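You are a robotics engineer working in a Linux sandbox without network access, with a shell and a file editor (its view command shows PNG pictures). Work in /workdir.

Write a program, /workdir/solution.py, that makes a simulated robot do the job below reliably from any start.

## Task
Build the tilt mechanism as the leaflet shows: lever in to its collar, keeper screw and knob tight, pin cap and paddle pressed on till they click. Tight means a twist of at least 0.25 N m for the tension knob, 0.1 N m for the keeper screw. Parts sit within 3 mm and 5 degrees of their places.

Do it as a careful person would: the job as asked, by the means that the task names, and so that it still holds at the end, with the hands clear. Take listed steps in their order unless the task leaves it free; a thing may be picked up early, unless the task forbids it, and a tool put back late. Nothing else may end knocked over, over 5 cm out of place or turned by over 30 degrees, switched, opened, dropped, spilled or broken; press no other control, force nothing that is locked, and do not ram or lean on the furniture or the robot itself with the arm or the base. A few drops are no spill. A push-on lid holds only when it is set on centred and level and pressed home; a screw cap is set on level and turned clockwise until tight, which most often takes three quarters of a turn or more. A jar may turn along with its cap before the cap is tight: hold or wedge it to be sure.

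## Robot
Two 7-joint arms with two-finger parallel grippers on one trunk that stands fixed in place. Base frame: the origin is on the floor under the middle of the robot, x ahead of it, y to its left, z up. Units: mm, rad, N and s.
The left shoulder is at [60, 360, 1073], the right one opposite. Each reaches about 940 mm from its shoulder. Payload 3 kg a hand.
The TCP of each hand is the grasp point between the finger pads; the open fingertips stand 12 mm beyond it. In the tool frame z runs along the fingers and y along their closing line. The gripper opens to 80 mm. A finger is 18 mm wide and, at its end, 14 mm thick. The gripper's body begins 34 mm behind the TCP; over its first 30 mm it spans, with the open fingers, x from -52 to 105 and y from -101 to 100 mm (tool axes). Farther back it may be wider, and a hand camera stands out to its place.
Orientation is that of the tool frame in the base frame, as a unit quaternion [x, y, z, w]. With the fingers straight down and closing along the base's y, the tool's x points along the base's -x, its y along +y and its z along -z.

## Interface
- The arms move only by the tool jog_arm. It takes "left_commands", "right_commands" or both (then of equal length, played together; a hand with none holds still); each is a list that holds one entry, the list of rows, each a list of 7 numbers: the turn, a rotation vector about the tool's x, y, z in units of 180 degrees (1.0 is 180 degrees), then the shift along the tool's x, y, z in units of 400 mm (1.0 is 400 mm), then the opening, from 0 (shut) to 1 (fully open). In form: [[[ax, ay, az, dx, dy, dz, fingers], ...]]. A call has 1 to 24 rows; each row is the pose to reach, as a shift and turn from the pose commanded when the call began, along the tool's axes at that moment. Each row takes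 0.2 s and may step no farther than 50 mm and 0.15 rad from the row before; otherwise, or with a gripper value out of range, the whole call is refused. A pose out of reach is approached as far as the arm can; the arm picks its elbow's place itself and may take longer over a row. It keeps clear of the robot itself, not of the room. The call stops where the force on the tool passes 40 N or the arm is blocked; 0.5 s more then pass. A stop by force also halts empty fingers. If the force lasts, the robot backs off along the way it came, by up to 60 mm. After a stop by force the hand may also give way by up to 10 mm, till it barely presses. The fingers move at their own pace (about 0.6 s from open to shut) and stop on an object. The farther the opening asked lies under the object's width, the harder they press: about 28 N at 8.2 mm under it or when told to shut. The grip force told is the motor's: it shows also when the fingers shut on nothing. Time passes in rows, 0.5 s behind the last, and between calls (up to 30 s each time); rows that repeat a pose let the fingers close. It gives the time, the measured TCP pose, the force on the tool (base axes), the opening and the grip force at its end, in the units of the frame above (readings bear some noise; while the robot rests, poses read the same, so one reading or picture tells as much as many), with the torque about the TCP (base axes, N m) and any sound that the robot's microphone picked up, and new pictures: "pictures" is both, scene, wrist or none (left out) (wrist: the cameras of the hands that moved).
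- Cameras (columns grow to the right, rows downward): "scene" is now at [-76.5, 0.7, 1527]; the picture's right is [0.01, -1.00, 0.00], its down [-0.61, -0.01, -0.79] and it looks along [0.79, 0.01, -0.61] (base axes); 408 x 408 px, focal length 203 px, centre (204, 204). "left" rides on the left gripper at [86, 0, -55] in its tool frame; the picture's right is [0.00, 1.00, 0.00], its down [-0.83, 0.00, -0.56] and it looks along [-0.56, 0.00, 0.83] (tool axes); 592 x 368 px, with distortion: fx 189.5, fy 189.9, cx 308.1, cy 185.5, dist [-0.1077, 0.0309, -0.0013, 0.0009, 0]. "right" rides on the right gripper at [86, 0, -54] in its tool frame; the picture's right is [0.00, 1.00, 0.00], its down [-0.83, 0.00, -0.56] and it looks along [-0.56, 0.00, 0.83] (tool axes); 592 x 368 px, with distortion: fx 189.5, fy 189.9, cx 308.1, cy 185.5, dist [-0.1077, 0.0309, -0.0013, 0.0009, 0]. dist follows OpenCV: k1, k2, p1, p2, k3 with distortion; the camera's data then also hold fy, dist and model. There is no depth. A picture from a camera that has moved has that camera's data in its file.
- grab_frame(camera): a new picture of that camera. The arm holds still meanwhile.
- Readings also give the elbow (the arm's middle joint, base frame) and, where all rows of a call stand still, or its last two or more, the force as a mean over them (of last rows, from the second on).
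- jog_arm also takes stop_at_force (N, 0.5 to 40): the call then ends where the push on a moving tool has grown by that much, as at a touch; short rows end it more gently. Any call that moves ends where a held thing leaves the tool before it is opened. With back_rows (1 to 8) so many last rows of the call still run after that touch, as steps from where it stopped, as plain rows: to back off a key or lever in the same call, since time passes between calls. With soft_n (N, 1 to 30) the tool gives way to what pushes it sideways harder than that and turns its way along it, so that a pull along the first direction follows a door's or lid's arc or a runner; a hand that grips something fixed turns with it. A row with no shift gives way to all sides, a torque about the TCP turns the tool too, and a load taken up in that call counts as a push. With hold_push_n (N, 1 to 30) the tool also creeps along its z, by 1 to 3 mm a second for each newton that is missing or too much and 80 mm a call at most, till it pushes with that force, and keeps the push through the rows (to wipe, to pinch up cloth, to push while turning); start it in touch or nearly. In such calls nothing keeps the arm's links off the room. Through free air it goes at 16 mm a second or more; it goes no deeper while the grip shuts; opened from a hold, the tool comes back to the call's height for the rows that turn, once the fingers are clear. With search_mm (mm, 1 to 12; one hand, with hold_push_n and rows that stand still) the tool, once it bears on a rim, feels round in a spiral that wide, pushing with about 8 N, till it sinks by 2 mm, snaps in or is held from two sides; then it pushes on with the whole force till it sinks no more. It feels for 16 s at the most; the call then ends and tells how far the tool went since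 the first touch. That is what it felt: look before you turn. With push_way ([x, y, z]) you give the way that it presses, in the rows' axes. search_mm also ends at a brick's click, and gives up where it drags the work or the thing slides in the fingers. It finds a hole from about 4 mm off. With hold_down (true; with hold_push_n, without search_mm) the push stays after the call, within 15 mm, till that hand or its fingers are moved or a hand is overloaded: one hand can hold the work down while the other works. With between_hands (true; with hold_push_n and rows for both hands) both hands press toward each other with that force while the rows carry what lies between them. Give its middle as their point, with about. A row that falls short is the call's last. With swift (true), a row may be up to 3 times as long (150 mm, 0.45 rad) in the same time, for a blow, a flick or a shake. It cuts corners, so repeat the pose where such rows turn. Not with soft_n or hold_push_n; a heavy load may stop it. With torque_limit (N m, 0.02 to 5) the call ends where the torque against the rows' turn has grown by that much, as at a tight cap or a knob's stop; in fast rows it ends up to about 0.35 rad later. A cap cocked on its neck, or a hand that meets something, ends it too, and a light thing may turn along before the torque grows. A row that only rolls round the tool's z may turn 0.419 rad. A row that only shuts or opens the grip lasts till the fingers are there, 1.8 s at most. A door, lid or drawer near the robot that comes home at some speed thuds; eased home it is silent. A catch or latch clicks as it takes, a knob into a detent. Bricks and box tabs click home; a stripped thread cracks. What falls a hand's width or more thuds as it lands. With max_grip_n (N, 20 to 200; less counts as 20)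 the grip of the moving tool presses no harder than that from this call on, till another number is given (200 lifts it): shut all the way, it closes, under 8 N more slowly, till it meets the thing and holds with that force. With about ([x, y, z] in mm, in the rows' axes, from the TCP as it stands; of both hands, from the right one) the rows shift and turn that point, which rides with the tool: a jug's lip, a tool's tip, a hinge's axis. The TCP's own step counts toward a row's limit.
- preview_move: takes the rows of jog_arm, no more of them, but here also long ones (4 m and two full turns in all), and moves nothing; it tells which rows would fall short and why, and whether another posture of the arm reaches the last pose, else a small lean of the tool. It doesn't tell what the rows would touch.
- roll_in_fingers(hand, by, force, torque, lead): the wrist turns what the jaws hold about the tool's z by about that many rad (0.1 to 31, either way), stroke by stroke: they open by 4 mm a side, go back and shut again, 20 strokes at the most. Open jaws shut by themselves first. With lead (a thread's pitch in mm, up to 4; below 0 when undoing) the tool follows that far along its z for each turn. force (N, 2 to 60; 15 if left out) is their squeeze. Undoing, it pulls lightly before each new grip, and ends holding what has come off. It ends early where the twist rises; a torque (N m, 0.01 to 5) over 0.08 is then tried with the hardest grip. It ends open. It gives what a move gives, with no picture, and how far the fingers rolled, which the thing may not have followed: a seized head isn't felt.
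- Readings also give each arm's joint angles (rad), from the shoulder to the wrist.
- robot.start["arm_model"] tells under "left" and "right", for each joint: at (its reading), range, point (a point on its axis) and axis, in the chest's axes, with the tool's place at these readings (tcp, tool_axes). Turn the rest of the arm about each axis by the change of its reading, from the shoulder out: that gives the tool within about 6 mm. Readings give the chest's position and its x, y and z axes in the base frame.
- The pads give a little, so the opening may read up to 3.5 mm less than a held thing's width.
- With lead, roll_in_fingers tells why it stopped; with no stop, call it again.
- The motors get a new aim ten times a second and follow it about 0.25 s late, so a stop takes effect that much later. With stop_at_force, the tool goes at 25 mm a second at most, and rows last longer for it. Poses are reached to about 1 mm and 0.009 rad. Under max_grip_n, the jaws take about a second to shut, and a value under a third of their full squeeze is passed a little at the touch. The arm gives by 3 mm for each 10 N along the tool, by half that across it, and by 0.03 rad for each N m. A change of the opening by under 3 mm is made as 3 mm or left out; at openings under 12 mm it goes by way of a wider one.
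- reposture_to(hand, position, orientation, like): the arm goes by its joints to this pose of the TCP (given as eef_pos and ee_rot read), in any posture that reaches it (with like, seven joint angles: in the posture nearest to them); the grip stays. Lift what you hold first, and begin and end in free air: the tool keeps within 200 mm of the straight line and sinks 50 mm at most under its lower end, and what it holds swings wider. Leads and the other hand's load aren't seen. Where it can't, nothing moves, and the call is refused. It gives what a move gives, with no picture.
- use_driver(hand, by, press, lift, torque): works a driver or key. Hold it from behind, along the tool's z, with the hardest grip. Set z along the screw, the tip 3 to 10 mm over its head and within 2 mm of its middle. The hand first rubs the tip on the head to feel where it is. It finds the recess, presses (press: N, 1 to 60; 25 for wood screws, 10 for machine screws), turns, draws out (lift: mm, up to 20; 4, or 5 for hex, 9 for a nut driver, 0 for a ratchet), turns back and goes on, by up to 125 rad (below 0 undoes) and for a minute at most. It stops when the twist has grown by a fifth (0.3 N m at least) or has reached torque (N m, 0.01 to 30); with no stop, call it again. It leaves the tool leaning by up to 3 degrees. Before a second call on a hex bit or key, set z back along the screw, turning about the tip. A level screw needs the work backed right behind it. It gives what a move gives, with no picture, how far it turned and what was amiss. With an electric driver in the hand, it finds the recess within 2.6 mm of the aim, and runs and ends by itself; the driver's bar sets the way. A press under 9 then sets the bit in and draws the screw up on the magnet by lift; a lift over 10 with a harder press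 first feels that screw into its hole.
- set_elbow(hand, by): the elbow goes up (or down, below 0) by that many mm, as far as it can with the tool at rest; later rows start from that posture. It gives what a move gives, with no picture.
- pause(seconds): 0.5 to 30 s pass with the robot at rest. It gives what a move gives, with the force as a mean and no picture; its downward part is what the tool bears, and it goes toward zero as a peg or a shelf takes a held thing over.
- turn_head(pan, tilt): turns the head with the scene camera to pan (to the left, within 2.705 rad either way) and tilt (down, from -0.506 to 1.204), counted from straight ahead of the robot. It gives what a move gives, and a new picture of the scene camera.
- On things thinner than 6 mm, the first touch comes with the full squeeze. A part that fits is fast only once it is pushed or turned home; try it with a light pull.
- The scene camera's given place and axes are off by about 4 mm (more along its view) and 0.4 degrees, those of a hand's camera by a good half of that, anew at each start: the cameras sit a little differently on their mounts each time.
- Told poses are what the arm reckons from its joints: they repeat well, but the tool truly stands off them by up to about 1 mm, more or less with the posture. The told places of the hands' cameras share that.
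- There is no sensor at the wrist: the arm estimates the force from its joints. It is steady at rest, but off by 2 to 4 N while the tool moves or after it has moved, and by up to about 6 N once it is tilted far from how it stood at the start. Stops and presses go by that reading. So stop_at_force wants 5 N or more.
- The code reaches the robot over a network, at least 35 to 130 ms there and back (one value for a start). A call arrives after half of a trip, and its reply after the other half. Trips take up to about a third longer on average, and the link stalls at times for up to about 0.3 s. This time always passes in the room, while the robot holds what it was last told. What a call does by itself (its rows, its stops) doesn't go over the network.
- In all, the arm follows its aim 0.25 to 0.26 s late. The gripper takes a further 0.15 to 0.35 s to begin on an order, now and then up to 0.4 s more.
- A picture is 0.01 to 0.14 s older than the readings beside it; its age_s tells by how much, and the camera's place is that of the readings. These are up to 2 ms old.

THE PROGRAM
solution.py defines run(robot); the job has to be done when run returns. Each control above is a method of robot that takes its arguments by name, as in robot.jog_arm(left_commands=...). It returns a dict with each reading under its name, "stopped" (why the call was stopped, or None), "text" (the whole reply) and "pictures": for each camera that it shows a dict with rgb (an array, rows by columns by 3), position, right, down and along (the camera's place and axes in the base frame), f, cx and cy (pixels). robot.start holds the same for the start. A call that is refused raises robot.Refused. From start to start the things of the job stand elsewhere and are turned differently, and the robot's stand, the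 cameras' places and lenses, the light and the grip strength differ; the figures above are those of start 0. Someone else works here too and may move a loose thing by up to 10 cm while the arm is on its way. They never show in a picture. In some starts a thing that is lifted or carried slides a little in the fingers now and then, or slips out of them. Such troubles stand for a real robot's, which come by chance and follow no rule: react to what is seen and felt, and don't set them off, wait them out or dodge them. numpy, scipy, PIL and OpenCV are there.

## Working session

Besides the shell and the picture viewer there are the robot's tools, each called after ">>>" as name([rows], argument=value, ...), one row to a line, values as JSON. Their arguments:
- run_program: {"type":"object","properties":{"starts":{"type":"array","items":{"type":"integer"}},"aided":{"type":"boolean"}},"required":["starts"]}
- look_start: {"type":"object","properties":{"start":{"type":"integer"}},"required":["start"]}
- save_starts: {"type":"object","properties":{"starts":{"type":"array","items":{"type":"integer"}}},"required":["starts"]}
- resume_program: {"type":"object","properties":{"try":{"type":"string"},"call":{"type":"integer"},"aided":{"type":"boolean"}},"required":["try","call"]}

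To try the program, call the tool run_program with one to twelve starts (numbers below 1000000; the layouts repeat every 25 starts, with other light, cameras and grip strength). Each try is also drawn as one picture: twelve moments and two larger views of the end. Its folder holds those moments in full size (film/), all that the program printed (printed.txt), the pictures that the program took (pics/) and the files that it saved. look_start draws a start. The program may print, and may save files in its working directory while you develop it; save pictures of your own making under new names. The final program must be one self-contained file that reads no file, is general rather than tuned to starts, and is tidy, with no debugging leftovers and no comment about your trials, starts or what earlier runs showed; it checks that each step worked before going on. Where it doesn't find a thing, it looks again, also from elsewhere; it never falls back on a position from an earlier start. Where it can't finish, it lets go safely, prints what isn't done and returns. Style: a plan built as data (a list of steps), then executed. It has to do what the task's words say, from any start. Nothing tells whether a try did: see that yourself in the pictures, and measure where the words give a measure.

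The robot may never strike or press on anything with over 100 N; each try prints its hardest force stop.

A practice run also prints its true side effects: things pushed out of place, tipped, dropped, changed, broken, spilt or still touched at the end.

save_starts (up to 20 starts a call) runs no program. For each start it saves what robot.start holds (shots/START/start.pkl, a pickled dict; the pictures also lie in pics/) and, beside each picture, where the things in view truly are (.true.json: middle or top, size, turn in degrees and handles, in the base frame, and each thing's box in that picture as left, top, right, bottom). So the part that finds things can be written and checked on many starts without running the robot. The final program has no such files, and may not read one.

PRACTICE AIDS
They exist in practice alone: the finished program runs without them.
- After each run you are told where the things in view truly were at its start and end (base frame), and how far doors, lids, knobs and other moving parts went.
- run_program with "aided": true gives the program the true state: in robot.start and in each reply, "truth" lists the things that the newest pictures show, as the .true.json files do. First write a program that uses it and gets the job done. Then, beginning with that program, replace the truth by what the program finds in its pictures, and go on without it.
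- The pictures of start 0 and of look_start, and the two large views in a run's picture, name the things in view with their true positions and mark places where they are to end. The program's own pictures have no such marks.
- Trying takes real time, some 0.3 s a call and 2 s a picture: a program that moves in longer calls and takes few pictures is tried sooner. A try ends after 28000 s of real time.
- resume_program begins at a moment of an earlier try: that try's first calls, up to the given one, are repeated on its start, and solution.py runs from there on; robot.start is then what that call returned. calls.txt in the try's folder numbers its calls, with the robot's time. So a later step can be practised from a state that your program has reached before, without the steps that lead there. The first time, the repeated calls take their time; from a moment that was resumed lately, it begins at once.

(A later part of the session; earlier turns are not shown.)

>>> run_program(starts=[50,51,55,56,57,58,60,61,62,63,64,68], aided=true)

```text
start 50: the program ran to its end; ended at 1932 s after 859 calls; force stops 1, the hardest at 40 N; side effects: none; picture: runs/058_start50/film.png
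truly, at the start (base frame, mm): mechanism plate middle [790.0, 40.0, 790.0], turned -90.0 degrees; rubber stop middle [793.0, 190.0, 756.0], turned -55.0 degrees; rocker housing middle [883.0, 233.0, 787.0], turned 175.0 degrees; pivot pin middle [626.0, 321.0, 763.0], turned -180.0 degrees; tension spring middle [742.0, 238.0, 769.0], turned -172.0 degrees; spring sleeve middle [668.0, 465.0, 764.0], turned -113.0 degrees; spring washer middle [755.0, 325.0, 758.0], turned -90.0 degrees; height lever middle [621.0, -190.0, 763.0], turned -180.0 degrees; lever keeper middle [678.0, -375.0, 769.0], turned 100.0 degrees; short gas lift middle [682.0, -240.0, 777.0], turned 0.0 degrees; pin cap middle [793.0, -341.0, 757.0], turned -54.0 degrees; tension knob middle [799.0, 399.0, 770.0], turned 126.0 degrees; keeper screw middle [626.0, -462.0, 744.0], turned 16.0 degrees; height paddle middle [763.0, -249.0, 757.0], turned 97.0 degrees; cross screwdriver middle [835.0, -250.0, 764.0], turned -90.0 degrees; mechanism parts board middle [760.0, 0.0, 757.0], turned -90.0 degrees
truly, at the end (base frame, mm): mechanism plate middle [705.0, 49.0, 790.0], turned -101.0 degrees; rocker housing middle [720.0, 47.0, 808.0], turned -101.0 degrees; pivot pin middle [711.0, 50.0, 791.0], turned -10.0 degrees; tension spring middle [770.0, 38.0, 794.0], turned 162.0 degrees; spring sleeve middle [770.0, 37.0, 792.0], turned 28.0 degrees; spring washer middle [769.0, 37.0, 816.0], turned -145.0 degrees; height lever middle [648.0, -10.0, 799.0], turned -6.0 degrees; lever keeper middle [640.0, 16.0, 808.0], turned -102.0 degrees; short gas lift middle [685.0, 54.0, 921.0], turned -25.0 degrees; pin cap middle [703.0, 7.0, 791.0], turned 170.0 degrees; tension knob middle [769.0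, 38.0, 840.0], turned 73.0 degrees; keeper screw middle [623.0, 19.0, 804.0], turned -37.0 degrees; height paddle middle [625.0, -135.0, 797.0], turned 105.0 degrees
4   trouble: the left hand did not get through: stopped in row 5 (left hand): the held thing left the tool; the commanded pose is now the measured one
10   trouble: the left hand did not get through: stopped in row 5 (left hand): the held thing left the tool; the commanded pose is now the measured one
14   trouble: the screwdriver has left the fingers
14   trouble: the left hand did not get through: stopped in row 14 (left hand): the held thing left the tool; the commanded pose is now the measured one
14   trouble: the screwdriver did not stay in the left hand
18 The tilt mechanism is built.

start 51: the program ran to its end; ended at 1410 s after 603 calls; force stops 0; side effects: none; picture: runs/058_start51/film.png
truly, at the start (base frame, mm): mechanism plate middle [787.0, 156.0, 790.0], turned -91.0 degrees; rubber stop middle [672.0, 409.0, 756.0], turned 87.0 degrees; rocker housing middle [745.0, 308.0, 787.0], turned -94.0 degrees; pivot pin middle [628.0, 440.0, 763.0], turned 179.0 degrees; tension spring middle [833.0, 404.0, 769.0], turned -6.0 degrees; spring sleeve middle [731.0, 504.0, 767.0], turned -91.0 degrees; spring washer middle [757.0, 442.0, 758.0], turned -91.0 degrees; height lever middle [614.0, -71.0, 763.0], turned 179.0 degrees; lever keeper middle [735.0, -237.0, 769.0], turned -179.0 degrees; short gas lift middle [674.0, -122.0, 777.0], turned -1.0 degrees; pin cap middle [697.0, -251.0, 757.0], turned -127.0 degrees; tension knob middle [573.0, 552.0, 765.0], turned -74.0 degrees; keeper screw middle [664.0, -312.0, 753.0], turned 12.0 degrees; height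 paddle middle [755.0, -132.0, 757.0], turned 93.0 degrees; mechanism parts board middle [756.0, 117.0, 757.0], turned -91.0 degrees; cross screwdriver middle [827.0, -135.0, 764.0], turned -91.0 degrees
truly, at the end (base frame, mm): mechanism plate middle [702.0, 170.0, 790.0], turned -101.0 degrees; rocker housing middle [716.0, 168.0, 808.0], turned -101.0 degrees; tension spring middle [766.0, 159.0, 794.0], turned -46.0 degrees; spring sleeve middle [767.0, 159.0, 792.0], turned -12.0 degrees; spring washer middle [765.0, 158.0, 816.0], turned -118.0 degrees; height lever middle [644.0, 112.0, 799.0], turned -7.0 degrees; lever keeper middle [635.0, 137.0, 808.0], turned -103.0 degrees; short gas lift middle [682.0, 175.0, 921.0], turned 2.0 degrees; pin cap middle [699.0, 127.0, 791.0], turned -11.0 degrees; tension knob middle [766.0, 158.0, 840.0], turned -102.0 degrees; keeper screw middle [620.0, 141.0, 804.0], turned 131.0 degrees; height paddle middle [619.0, -13.0, 797.0], turned 159.0 degrees
18 The tilt mechanism is built.

start 55: the program ran to its end; ended at 1517 s after 668 calls; force stops 0; side effects: none; picture: runs/058_start55/film.png
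truly, at the start (base frame, mm): mechanism plate middle [801.0, 56.0, 790.0], turned 90.0 degrees; rubber stop middle [872.0, 332.0, 756.0], turned 140.0 degrees; rocker housing middle [704.0, 193.0, 787.0], turned -91.0 degrees; pivot pin middle [636.0, 315.0, 763.0], turned 179.0 degrees; tension spring middle [890.0, 245.0, 769.0], turned -18.0 degrees; spring sleeve middle [611.0, 455.0, 764.0], turned -32.0 degrees; spring washer middle [765.0, 317.0, 758.0], turned -91.0 degrees; height lever middle [625.0, -196.0, 763.0], turned 179.0 degrees; lever keeper middle [737.0, -393.0, 769.0], turned -27.0 degrees; short gas lift middle [686.0, -247.0, 777.0], turned 0.0 degrees; pin cap middle [780.0, -404.0, 757.0], turned -160.0 degrees; tension knob middle [764.0, 434.0, 770.0], turned -114.0 degrees; keeper screw middle [617.0, -352.0, 753.0], turned 146.0 degrees; height paddle middle [767.0, -257.0, 757.0], turned 94.0 degrees
truly, at the end (base frame, mm): mechanism plate middle [712.0, 46.0, 790.0], turned -101.0 degrees; rocker housing middle [727.0, 43.0, 808.0], turned -101.0 degrees; pivot pin middle [719.0, 46.0, 791.0], turned 169.0 degrees; tension spring middle [775.0, 34.0, 794.0], turned -58.0 degrees; spring sleeve middle [776.0, 34.0, 792.0], turned 91.0 degrees; spring washer middle [776.0, 34.0, 816.0], turned -86.0 degrees; height lever middle [655.0, -13.0, 799.0], turned 166.0 degrees; lever keeper middle [646.0, 12.0, 808.0], turned -102.0 degrees; short gas lift middle [692.0, 50.0, 921.0], turned -30.0 degrees; pin cap middle [710.0, 3.0, 791.0], turned -11.0 degrees; tension knob middle [776.0, 34.0, 840.0], turned 179.0 degrees; keeper screw middle [630.0, 15.0, 804.0], turned 156.0 degrees; height paddle middle [632.0, -138.0, 797.0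], turned 161.0 degrees
15   trouble: the right hand did not get through: stopped in row 4 (right hand): the held thing left the tool; the commanded pose is now the measured one
18 The tilt mechanism is built.

start 56: the program ran to its end; ended at 1519 s after 655 calls; force stops 0; side effects: none; picture: runs/058_start56/film.png
truly, at the start (base frame, mm): mechanism plate middle [790.0, 90.0, 790.0], turned -90.0 degrees; rubber stop middle [666.0, 316.0, 756.0], turned -2.0 degrees; rocker housing middle [695.0, 250.0, 787.0], turned -90.0 degrees; pivot pin middle [626.0, 371.0, 763.0], turned -180.0 degrees; tension spring middle [805.0, 368.0, 769.0], turned -98.0 degrees; spring sleeve middle [839.0, 483.0, 767.0], turned 41.0 degrees; spring washer middle [755.0, 375.0, 758.0], turned -90.0 degrees; height lever middle [621.0, -140.0, 763.0], turned -180.0 degrees; lever keeper middle [793.0, -112.0, 769.0], turned 176.0 degrees; short gas lift middle [682.0, -190.0, 777.0], turned 0.0 degrees; pin cap middle [780.0, -302.0, 757.0], turned 22.0 degrees; tension knob middle [662.0, 516.0, 765.0], turned 74.0 degrees; keeper screw middle [577.0, -279.0, 744.0], turned 148.0 degrees; height paddle middle [763.0, -199.0, 757.0], turned 94.0 degrees; cross screwdriver middle [835.0, -200.0, 764.0], turned -90.0 degrees; mechanism parts board middle [760.0, 50.0, 757.0], turned -90.0 degrees
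truly, at the end (base frame, mm): mechanism plate middle [704.0, 96.0, 790.0], turned -101.0 degrees; rocker housing middle [718.0, 93.0, 808.0], turned -101.0 degrees; pivot pin middle [710.0, 96.0, 791.0], turned -11.0 degrees; tension spring middle [768.0, 84.0, 794.0], turned -139.0 degrees; spring sleeve middle [768.0, 84.0, 792.0], turned -90.0 degrees; spring washer middle [767.0, 84.0, 816.0], turned -116.0 degrees; height lever middle [646.0, 37.0, 799.0], turned 165.0 degrees; lever keeper middle [638.0, 63.0, 808.0], turned -103.0 degrees; short gas lift middle [684.0, 99.0, 921.0], turned -18.0 degrees; pin cap middle [701.0, 53.0, 791.0], turned 169.0 degrees; tension knob middle [768.0, 83.0, 840.0], turned -28.0 degrees; keeper screw middle [622.0, 66.0, 804.0], turned -97.0 degrees; height paddle middle [622.0, -88.0, 797.0], turned 79.0 degrees
18 The tilt mechanism is built.

start 57: the program ran to its end; ended at 1469 s after 631 calls; force stops 0; side effects: none; picture: runs/058_start57/film.png
truly, at the start (base frame, mm): mechanism plate middle [790.0, 40.0, 790.0], turned -90.0 degrees; rubber stop middle [875.0, 160.0, 756.0], turned -20.0 degrees; rocker housing middle [728.0, 210.0, 787.0], turned -120.0 degrees; pivot pin middle [626.0, 321.0, 763.0], turned -180.0 degrees; tension spring middle [685.0, 328.0, 769.0], turned -90.0 degrees; spring sleeve middle [650.0, 423.0, 767.0], turned -44.0 degrees; spring washer middle [755.0, 325.0, 758.0], turned -90.0 degrees; height lever middle [621.0, -190.0, 763.0], turned -180.0 degrees; lever keeper middle [694.0, -386.0, 769.0], turned 63.0 degrees; short gas lift middle [682.0, -240.0, 777.0], turned 0.0 degrees; pin cap middle [766.0, -178.0, 757.0], turned 175.0 degrees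; tension knob middle [847.0, 422.0, 770.0], turned -44.0 degrees; keeper screw middle [702.0, -436.0, 753.0], turned 141.0 degrees; height paddle middle [763.0, -249.0, 757.0], turned 94.0 degrees; mechanism parts board middle [760.0, 0.0, 757.0], turned -90.0 degrees; cross screwdriver middle [835.0, -250.0, 764.0], turned -90.0 degrees
truly, at the end (base frame, mm): mechanism plate middle [706.0, 54.0, 790.0], turned -100.0 degrees; rocker housing middle [720.0, 52.0, 808.0], turned -100.0 degrees; pivot pin middle [712.0, 54.0, 791.0], turned -10.0 degrees; tension spring middle [769.0, 42.0, 794.0], turned -130.0 degrees; spring sleeve middle [770.0, 42.0, 792.0], turned 96.0 degrees; spring washer middle [769.0, 43.0, 816.0], turned -115.0 degrees; height lever middle [649.0, -6.0, 799.0], turned -6.0 degrees; lever keeper middle [640.0, 19.0, 808.0], turned -101.0 degrees; short gas lift middle [686.0, 58.0, 921.0], turned -25.0 degrees; pin cap middle [704.0, 11.0, 791.0], turned 170.0 degrees; tension knob middle [770.0, 43.0, 840.0], turned -153.0 degrees; keeper screw middle [624.0, 22.0, 804.0], turned 172.0 degrees; height paddle middle [627.0, -131.0, 797.0], turned 92.0 degrees
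truly, parts that move: spares box inner wall turns from 90 (shut) to 0 (open) degrees: 0 at the start, 0 to 0 on the way, 0 at the end
18 The tilt mechanism is built.

start 58: the program ran to its end; ended at 1438 s after 621 calls; force stops 0; side effects: none; picture: runs/058_start58/film.png
truly, at the start (base frame, mm): mechanism plate middle [822.0, 128.0, 790.0], turned -91.0 degrees; rubber stop middle [822.0, 295.0, 756.0], turned -95.0 degrees; rocker housing middle [695.0, 300.0, 787.0], turned -90.0 degrees; pivot pin middle [626.0, 421.0, 763.0], turned -180.0 degrees; tension spring middle [836.0, 383.0, 769.0], turned 147.0 degrees; spring sleeve middle [633.0, 523.0, 767.0], turned 38.0 degrees; spring washer middle [755.0, 425.0, 758.0], turned -90.0 degrees; height lever middle [621.0, -90.0, 763.0], turned -180.0 degrees; lever keeper middle [688.0, -281.0, 769.0], turned 87.0 degrees; short gas lift middle [682.0, -140.0, 777.0], turned 0.0 degrees; pin cap middle [775.0, -82.0, 757.0], turned -156.0 degrees; tension knob middle [762.0, 538.0, 770.0], turned 33.0 degrees; height paddle middle [763.0, -149.0, 757.0], turned 96.0 degrees; cross screwdriver middle [835.0, -150.0, 764.0], turned -90.0 degrees; mechanism parts board middle [760.0, 100.0, 757.0], turned -90.0 degrees
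truly, at the end (base frame, mm): mechanism plate middle [705.0, 154.0, 790.0], turned -100.0 degrees; rocker housing middle [720.0, 152.0, 808.0], turned -100.0 degrees; tension spring middle [770.0, 144.0, 794.0], turned 105.0 degrees; spring sleeve middle [771.0, 143.0, 792.0], turned 164.0 degrees; spring washer middle [769.0, 143.0, 816.0], turned -129.0 degrees; height lever middle [649.0, 94.0, 799.0], turned 167.0 degrees; lever keeper middle [640.0, 118.0, 808.0], turned -101.0 degrees; short gas lift middle [686.0, 157.0, 921.0], turned -2.0 degrees; pin cap middle [704.0, 111.0, 791.0], turned 171.0 degrees; tension knob middle [769.0, 143.0, 840.0], turned -24.0 degrees; keeper screw middle [624.0, 122.0, 804.0], turned 156.0 degrees; height paddle middle [628.0, -32.0, 797.0], turned 168.0 degrees
18 The tilt mechanism is built.

start 60: the program ran to its end; ended at 1602 s after 678 calls; force stops 1, the hardest at 40 N; side effects: none; picture: runs/058_start60/film.png
truly, at the start (base frame, mm): mechanism plate middle [838.0, 19.0, 790.0], turned -170.0 degrees; rubber stop middle [656.0, 120.0, 756.0], turned -17.0 degrees; rocker housing middle [695.0, 200.0, 787.0], turned -90.0 degrees; pivot pin middle [626.0, 321.0, 763.0], turned -180.0 degrees; tension spring middle [820.0, 357.0, 769.0], turned 137.0 degrees; spring sleeve middle [672.0, 445.0, 767.0], turned 139.0 degrees; spring washer middle [755.0, 325.0, 758.0], turned -90.0 degrees; height lever middle [621.0, -190.0, 763.0], turned -180.0 degrees; lever keeper middle [765.0, -408.0, 769.0], turned -44.0 degrees; short gas lift middle [682.0, -240.0, 777.0], turned 0.0 degrees; pin cap middle [781.0, -342.0, 757.0], turned -54.0 degrees; tension knob middle [753.0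, 405.0, 770.0], turned -90.0 degrees; keeper screw middle [572.0, -258.0, 744.0], turned 90.0 degrees; height paddle middle [763.0, -249.0, 757.0], turned 97.0 degrees
truly, at the end (base frame, mm): mechanism plate middle [706.0, 55.0, 790.0], turned -100.0 degrees; rocker housing middle [721.0, 53.0, 808.0], turned -100.0 degrees; pivot pin middle [712.0, 55.0, 791.0], turned 170.0 degrees; tension spring middle [770.0, 45.0, 794.0], turned 97.0 degrees; spring sleeve middle [771.0, 44.0, 792.0], turned -50.0 degrees; spring washer middle [769.0, 44.0, 816.0], turned -56.0 degrees; height lever middle [649.0, -5.0, 799.0], turned 166.0 degrees; lever keeper middle [640.0, 20.0, 808.0], turned -101.0 degrees; short gas lift middle [686.0, 59.0, 921.0], turned -32.0 degrees; pin cap middle [705.0, 12.0, 791.0], turned 170.0 degrees; tension knob middle [770.0, 44.0, 840.0], turned -30.0 degrees; keeper screw middle [624.0, 23.0, 804.0], turned 153.0 degrees; height paddle middle [627.0, -130.0, 797.0], turned 4.0 degrees
18 The tilt mechanism is built.

start 61: the program ran to its end; ended at 1048 s after 453 calls; force stops 0; side effects: none; picture: runs/058_start61/film.png
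truly, at the start (base frame, mm): mechanism plate middle [855.0, 19.0, 790.0], turned 176.0 degrees; rubber stop middle [703.0, 32.0, 756.0], turned 122.0 degrees; rocker housing middle [656.0, 186.0, 787.0], turned -102.0 degrees; pivot pin middle [626.0, 321.0, 763.0], turned -180.0 degrees; tension spring middle [818.0, 260.0, 769.0], turned 159.0 degrees; spring sleeve middle [714.0, 437.0, 767.0], turned 169.0 degrees; spring washer middle [755.0, 325.0, 758.0], turned -90.0 degrees; height lever middle [621.0, -190.0, 763.0], turned -180.0 degrees; lever keeper middle [770.0, -401.0, 769.0], turned 139.0 degrees; short gas lift middle [682.0, -240.0, 777.0], turned 1.0 degrees; pin cap middle [793.0, -318.0, 757.0], turned 147.0 degrees; tension knob middle [851.0, 419.0, 770.0], turned -132.0 degrees; keeper screw middle [704.0, -443.0, 753.0], turned 60.0 degrees; height paddle middle [763.0, -249.0, 757.0], turned 98.0 degrees; cross screwdriver middle [835.0, -250.0, 764.0], turned -90.0 degrees
truly, at the end (base frame, mm): mechanism plate middle [704.0, 55.0, 790.0], turned -100.0 degrees; rocker housing middle [718.0, 53.0, 808.0], turned -99.0 degrees; pivot pin middle [710.0, 56.0, 791.0], turned -10.0 degrees; tension spring middle [768.0, 44.0, 794.0], turned 140.0 degrees; spring sleeve middle [769.0, 43.0, 792.0], turned -19.0 degrees; spring washer middle [767.0, 44.0, 816.0], turned -115.0 degrees; height lever middle [643.0, -191.0, 757.0], turned -5.0 degrees; lever keeper middle [767.0, -398.0, 769.0], turned 141.0 degrees; short gas lift middle [676.0, -240.0, 777.0], turned -178.0 degrees; pin cap middle [703.0, 13.0, 791.0], turned -10.0 degrees; tension knob middle [768.0, 44.0, 840.0], turned 94.0 degrees; height paddle middle [756.0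, -246.0, 757.0], turned 106.0 degrees
3   trouble: the left hand did not get through: stopped in row 1 (left hand): the held thing left the tool; the commanded pose is now the measured one
11   trouble: the right hand did not get through: stopped in row 3 (right hand): the held thing left the tool; the commanded pose is now the measured one
11   trouble: the right hand did not get hold of the lever
11   trouble: the right hand did not get hold of the lever
11   trouble: the lever is no longer where it was
11   trouble: the right hand did not get hold of the lever
18 Not done: push the lever in to its collar; set the keeper over the lever; set the keeper screw in its hole; tighten the keeper screw; put the screwdriver back; press the paddle on; stand the gas lift in the socket; take the hands away

start 62: the program ran to its end; ended at 1497 s after 641 calls; force stops 0; side effects: none; picture: runs/058_start62/film.png
truly, at the start (base frame, mm): mechanism plate middle [790.0, 90.0, 790.0], turned -90.0 degrees; rubber stop middle [642.0, 159.0, 756.0], turned -94.0 degrees; rocker housing middle [695.0, 250.0, 787.0], turned -90.0 degrees; pivot pin middle [626.0, 371.0, 763.0], turned -180.0 degrees; tension spring middle [863.0, 263.0, 769.0], turned -93.0 degrees; spring sleeve middle [569.0, 282.0, 764.0], turned 70.0 degrees; spring washer middle [755.0, 375.0, 758.0], turned -90.0 degrees; height lever middle [621.0, -140.0, 763.0], turned -180.0 degrees; lever keeper middle [686.0, -331.0, 769.0], turned -91.0 degrees; short gas lift middle [682.0, -190.0, 777.0], turned 0.0 degrees; pin cap middle [824.0, -334.0, 757.0], turned 60.0 degrees; tension knob middle [722.0, 468.0, 770.0], turned 31.0 degrees; keeper screw middle [581.0, -353.0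, 744.0], turned -121.0 degrees; height paddle middle [763.0, -199.0, 757.0], turned 94.0 degrees; cross screwdriver middle [835.0, -200.0, 764.0], turned -90.0 degrees; mechanism parts board middle [760.0, 50.0, 757.0], turned -90.0 degrees
truly, at the end (base frame, mm): mechanism plate middle [705.0, 103.0, 790.0], turned -100.0 degrees; rocker housing middle [719.0, 100.0, 808.0], turned -100.0 degrees; pivot pin middle [711.0, 104.0, 791.0], turned 170.0 degrees; tension spring middle [769.0, 92.0, 794.0], turned -133.0 degrees; spring sleeve middle [769.0, 91.0, 792.0], turned -17.0 degrees; spring washer middle [768.0, 92.0, 816.0], turned -86.0 degrees; height lever middle [647.0, 44.0, 799.0], turned 166.0 degrees; lever keeper middle [639.0, 69.0, 808.0], turned -103.0 degrees; short gas lift middle [685.0, 107.0, 921.0], turned -19.0 degrees; pin cap middle [703.0, 61.0, 791.0], turned -10.0 degrees; tension knob middle [769.0, 92.0, 840.0], turned -28.0 degrees; keeper screw middle [623.0, 72.0, 804.0], turned 147.0 degrees; height paddle middle [625.0, -81.0, 797.0], turned 0.0 degrees
1   trouble: the left hand did not get through: stopped in row 1 (left hand): the force on the tool changed by as much as was asked; the commanded pose now lies on the row's line, as far along as the tool got
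18 The tilt mechanism is built.

start 63: the program ran to its end; ended at 1558 s after 668 calls; force stops 0; side effects: none; picture: runs/058_start63/film.png
truly, at the start (base frame, mm): mechanism plate middle [791.0, 23.0, 790.0], turned 5.0 degrees; rubber stop middle [814.0, 234.0, 756.0], turned 87.0 degrees; rocker housing middle [695.0, 200.0, 787.0], turned -90.0 degrees; pivot pin middle [625.0, 321.0, 763.0], turned -180.0 degrees; tension spring middle [868.0, 296.0, 769.0], turned -79.0 degrees; spring sleeve middle [663.0, 459.0, 765.0], turned 72.0 degrees; spring washer middle [755.0, 325.0, 758.0], turned -90.0 degrees; height lever middle [622.0, -190.0, 763.0], turned -180.0 degrees; lever keeper middle [811.0, -399.0, 769.0], turned 127.0 degrees; short gas lift middle [683.0, -240.0, 777.0], turned 0.0 degrees; pin cap middle [781.0, -349.0, 757.0], turned 105.0 degrees; tension knob middle [813.0, 407.0, 770.0], turned 107.0 degrees; height paddle middle [764.0, -249.0, 757.0], turned 95.0 degrees; cross screwdriver middle [836.0, -249.0, 764.0], turned -90.0 degrees; mechanism parts board middle [761.0, 0.0, 757.0], turned -90.0 degrees
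truly, at the end (base frame, mm): mechanism plate middle [704.0, 55.0, 790.0], turned -100.0 degrees; rocker housing middle [719.0, 52.0, 808.0], turned -100.0 degrees; pivot pin middle [710.0, 56.0, 791.0], turned -10.0 degrees; tension spring middle [769.0, 43.0, 794.0], turned -119.0 degrees; spring sleeve middle [770.0, 44.0, 792.0], turned -146.0 degrees; spring washer middle [768.0, 44.0, 816.0], turned -131.0 degrees; height lever middle [647.0, -4.0, 799.0], turned 166.0 degrees; lever keeper middle [639.0, 21.0, 808.0], turned -101.0 degrees; short gas lift middle [685.0, 59.0, 921.0], turned -25.0 degrees; pin cap middle [702.0, 13.0, 791.0], turned -10.0 degrees; tension knob middle [768.0, 44.0, 840.0], turned 31.0 degrees; keeper screw middle [622.0, 24.0, 804.0], turned 151.0 degrees; height paddle middle [626.0, -129.0, 797.0], turned 7.0 degrees
17   trouble: the gas lift does not go in
18 The tilt mechanism is built.

start 64: the program ran to its end; ended at 1661 s after 734 calls; force stops 0; side effects: none; picture: runs/058_start64/film.png
truly, at the start (base frame, mm): mechanism plate middle [790.0, 40.0, 790.0], turned -90.0 degrees; rubber stop middle [760.0, 224.0, 756.0], turned -109.0 degrees; rocker housing middle [638.0, 183.0, 787.0], turned 90.0 degrees; pivot pin middle [626.0, 321.0, 763.0], turned -180.0 degrees; tension spring middle [862.0, 287.0, 769.0], turned 7.0 degrees; spring sleeve middle [634.0, 462.0, 765.0], turned 56.0 degrees; spring washer middle [755.0, 325.0, 758.0], turned -90.0 degrees; height lever middle [621.0, -190.0, 763.0], turned -180.0 degrees; lever keeper middle [727.0, -377.0, 769.0], turned -127.0 degrees; short gas lift middle [682.0, -240.0, 777.0], turned 0.0 degrees; pin cap middle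 [784.0, -340.0, 757.0], turned 12.0 degrees; tension knob middle [711.0, 412.0, 770.0], turned 2.0 degrees; keeper screw middle [683.0, -435.0, 753.0], turned -55.0 degrees; height paddle middle [763.0, -249.0, 757.0], turned 93.0 degrees; cross screwdriver middle [835.0, -250.0, 764.0], turned -90.0 degrees; mechanism parts board middle [760.0, 0.0, 757.0], turned -90.0 degrees
truly, at the end (base frame, mm): mechanism plate middle [706.0, 51.0, 790.0], turned -100.0 degrees; rocker housing middle [721.0, 48.0, 808.0], turned -100.0 degrees; pivot pin middle [712.0, 51.0, 791.0], turned 170.0 degrees; tension spring middle [770.0, 40.0, 794.0], turned -33.0 degrees; spring sleeve middle [771.0, 39.0, 792.0], turned -141.0 degrees; spring washer middle [769.0, 39.0, 816.0], turned -86.0 degrees; height lever middle [649.0, -8.0, 799.0], turned 166.0 degrees; lever keeper middle [640.0, 17.0, 808.0], turned -102.0 degrees; short gas lift middle [686.0, 54.0, 921.0], turned -32.0 degrees; pin cap middle [704.0, 8.0, 791.0], turned 170.0 degrees; tension knob middle [770.0, 39.0, 840.0], turned 100.0 degrees; keeper screw middle [624.0, 20.0, 804.0], turned 99.0 degrees; height paddle middle [626.0, -134.0, 797.0], turned 10.0 degrees
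4   trouble: the left hand did not get through: stopped in row 7 (left hand): the held thing left the tool; the commanded pose is now the measured one
8   trouble: the left hand did not get through: stopped in row 4 (left hand): the held thing left the tool; the commanded pose is now the measured one
16   trouble: the right hand did not get through: stopped in row 6 (right hand): the held thing left the tool; the commanded pose is now the measured one
18 The tilt mechanism is built.

start 68: the program ran to its end; ended at 1430 s after 621 calls; force stops 0; side effects: none; picture: runs/058_start68/film.png
truly, at the start (base frame, mm): mechanism plate middle [790.0, 40.0, 790.0], turned -90.0 degrees; rubber stop middle [798.0, 346.0, 756.0], turned -2.0 degrees; rocker housing middle [714.0, 198.0, 787.0], turned 91.0 degrees; pivot pin middle [626.0, 321.0, 763.0], turned -180.0 degrees; tension spring middle [699.0, 295.0, 769.0], turned 49.0 degrees; spring sleeve middle [570.0, 280.0, 764.0], turned -9.0 degrees; spring washer middle [755.0, 325.0, 758.0], turned -90.0 degrees; height lever middle [621.0, -190.0, 763.0], turned -180.0 degrees; lever keeper middle [811.0, -400.0, 769.0], turned 136.0 degrees; short gas lift middle [682.0, -240.0, 777.0], turned 0.0 degrees; pin cap middle [740.0, -113.0, 757.0], turned -9.0 degrees; tension knob middle [697.0, 467.0, 765.0], turned -50.0 degrees; keeper screw middle [679.0, -419.0, 753.0], turned 118.0 degrees; height paddle middle [763.0, -249.0, 757.0], turned 94.0 degrees; mechanism parts board middle [760.0, 0.0, 757.0], turned -90.0 degrees; cross screwdriver middle [835.0, -250.0, 764.0], turned -90.0 degrees
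truly, at the end (base frame, mm): mechanism plate middle [706.0, 54.0, 790.0], turned -100.0 degrees; rocker housing middle [720.0, 51.0, 808.0], turned -101.0 degrees; pivot pin middle [712.0, 55.0, 791.0], turned 170.0 degrees; tension spring middle [770.0, 42.0, 794.0], turned -5.0 degrees; spring sleeve middle [771.0, 42.0, 792.0], turned 160.0 degrees; spring washer middle [769.0, 42.0, 816.0], turned -115.0 degrees; height lever middle [649.0, -6.0, 799.0], turned 166.0 degrees; lever keeper middle [640.0, 19.0, 808.0], turned -102.0 degrees; short gas lift middle [686.0, 57.0, 921.0], turned -27.0 degrees; pin cap middle [704.0, 11.0, 791.0], turned 169.0 degrees; tension knob middle [770.0, 42.0, 840.0], turned -122.0 degrees; keeper screw middle [624.0, 23.0, 804.0], turned 153.0 degrees; height paddle middle [626.0, -131.0, 797.0], turned 163.0 degrees
18 The tilt mechanism is built.
```

```bash
cd /workdir; grep -a "force on the tool pass\|passed\|blocked" runs/058_start*/log.txt | cut -c1-420 | head; grep -a "TROUBLE\|CONFIRM lever\|PICK\|FIT refit lever" runs/058_start61/log.txt | sed -n '/PICK lever/,$p' | cut -c1-200
```

```text
runs/058_start50/log.txt: 658 1511.3 l jog_ {left: 9, saf: 12} p [770.3, 245.9, 763.7] z [-0.34, 0.0, -0.94] F [-0.4, -0.3, 0.5] op 39.6 q [0.1, 1.3, 0.2, 0.8, -0.1, 1.4, 0.2] STOP:stopped in row 2 (left hand): the force on the tool passed its limit at 40 N (the readings are from after the stop); the commanded pose is now the measured one  drive_screw>take_driver>pick_driver>fetch>set_down>let_go>feel
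runs/058_start60/log.txt:  46   97.0 r jog_ {right: 3, saf: 6} p [610.4, -435.3, 761.6] z [0.0, 0.0, -1.0] F [0.5, 1.4, -1.2] op 1.2 q [-0.2, 0.6, 0.0, 2.2, -0.0, 0.4, -0.1] STOP:stopped in row 3 (right hand): the force on the tool passed its limit at 40 N (the readings are from after the stop); the commanded pose is now the measured one  bring_plate>draw_plate>hold_board>feel
 383  912.8   PICK lever right grip 0 w 8 lean 15 cost 0.7 to [664.7, 102.8, 801.0]
 387  918.7   FIT refit lever shots [387] sup 0.65 n 149 moved [0.7, 0.4, 0.0] turned [-0.0, -0.0, 0.0] err[0.2, -0.0, 0.4] tilt 90
 392  926.9 TROUBLE the right hand did not get through: stopped in row 3 (right hand): the held thing left the tool; the commanded pose is now the measured one mount>bring>approach>travel>follow
 400  940.3   CONFIRM lever True err[-79.4, -23.0, -19.4] tilt 90 z [-0.0, 1.0, -0.03]
 400  940.3   PICK lever right grip 0 w 8 lean 2 cost 3.2 to [664.9, 102.9, 801.0]
 405  953.6   FIT refit lever shots [405] sup 0.31 n 170 moved [1.5, 0.1, 0.0] turned [0.0, 0.0, 0.0] err[-78.0, -22.8, -19.4] tilt 90
 410  963.5 TROUBLE the right hand did not get hold of the lever mount>bring>fetch>pick>pick
 417  975.2   CONFIRM lever True err[8.1, 2.0, -10.4] tilt 90 z [0.06, -1.0, -0.03]
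 417  975.2   PICK lever right grip 2 w 8 lean 8 cost 3.1 to [665.0, 102.7, 801.0]
 421  982.9   FIT refit lever shots [421] sup 0.28 n 156 moved [0.1, 0.3, -0.0] turned [0.0, 0.0, -1.1] err[8.2, 2.3, -10.4] tilt 90
 424  989.4 TROUBLE the right hand did not get hold of the lever mount>bring>fetch>pick>pick
 431 1001.4   CONFIRM lever True err[-110.8, 80.9, -9.4] tilt 92 z [0.0, 1.0, -0.03]
 431 1001.4   PICK lever right grip 0 w 8 lean 2 cost 4.1 to [665.0, 102.8, 801.0]
 435 1011.0   FIT refit lever shots [435] sup 0.03 n 170 moved [0.1, -0.2, 0.0] turned [0.0, -0.0, -0.1] err[-110.7, 80.7, -9.4] tilt 92
 435 1011.0 TROUBLE the lever is no longer where it was mount>bring>fetch>pick>pick
 442 1022.4   CONFIRM lever True err[-106.6, -60.9, -9.4] tilt 92 z [-0.01, 1.0, -0.03]
 442 1022.4   PICK lever right grip 0 w 8 lean 2 cost 2.3 to [664.9, 102.6, 801.0]
 446 1032.4   FIT refit lever shots [446] sup 0.35 n 170 moved [1.3, -0.3, 0.0] turned [-0.0, -0.0, -0.6] err[-105.3, -61.2, -9.4] tilt 92
 451 1042.2 TROUBLE the right hand did not get hold of the lever mount>bring>fetch>pick>pick
```

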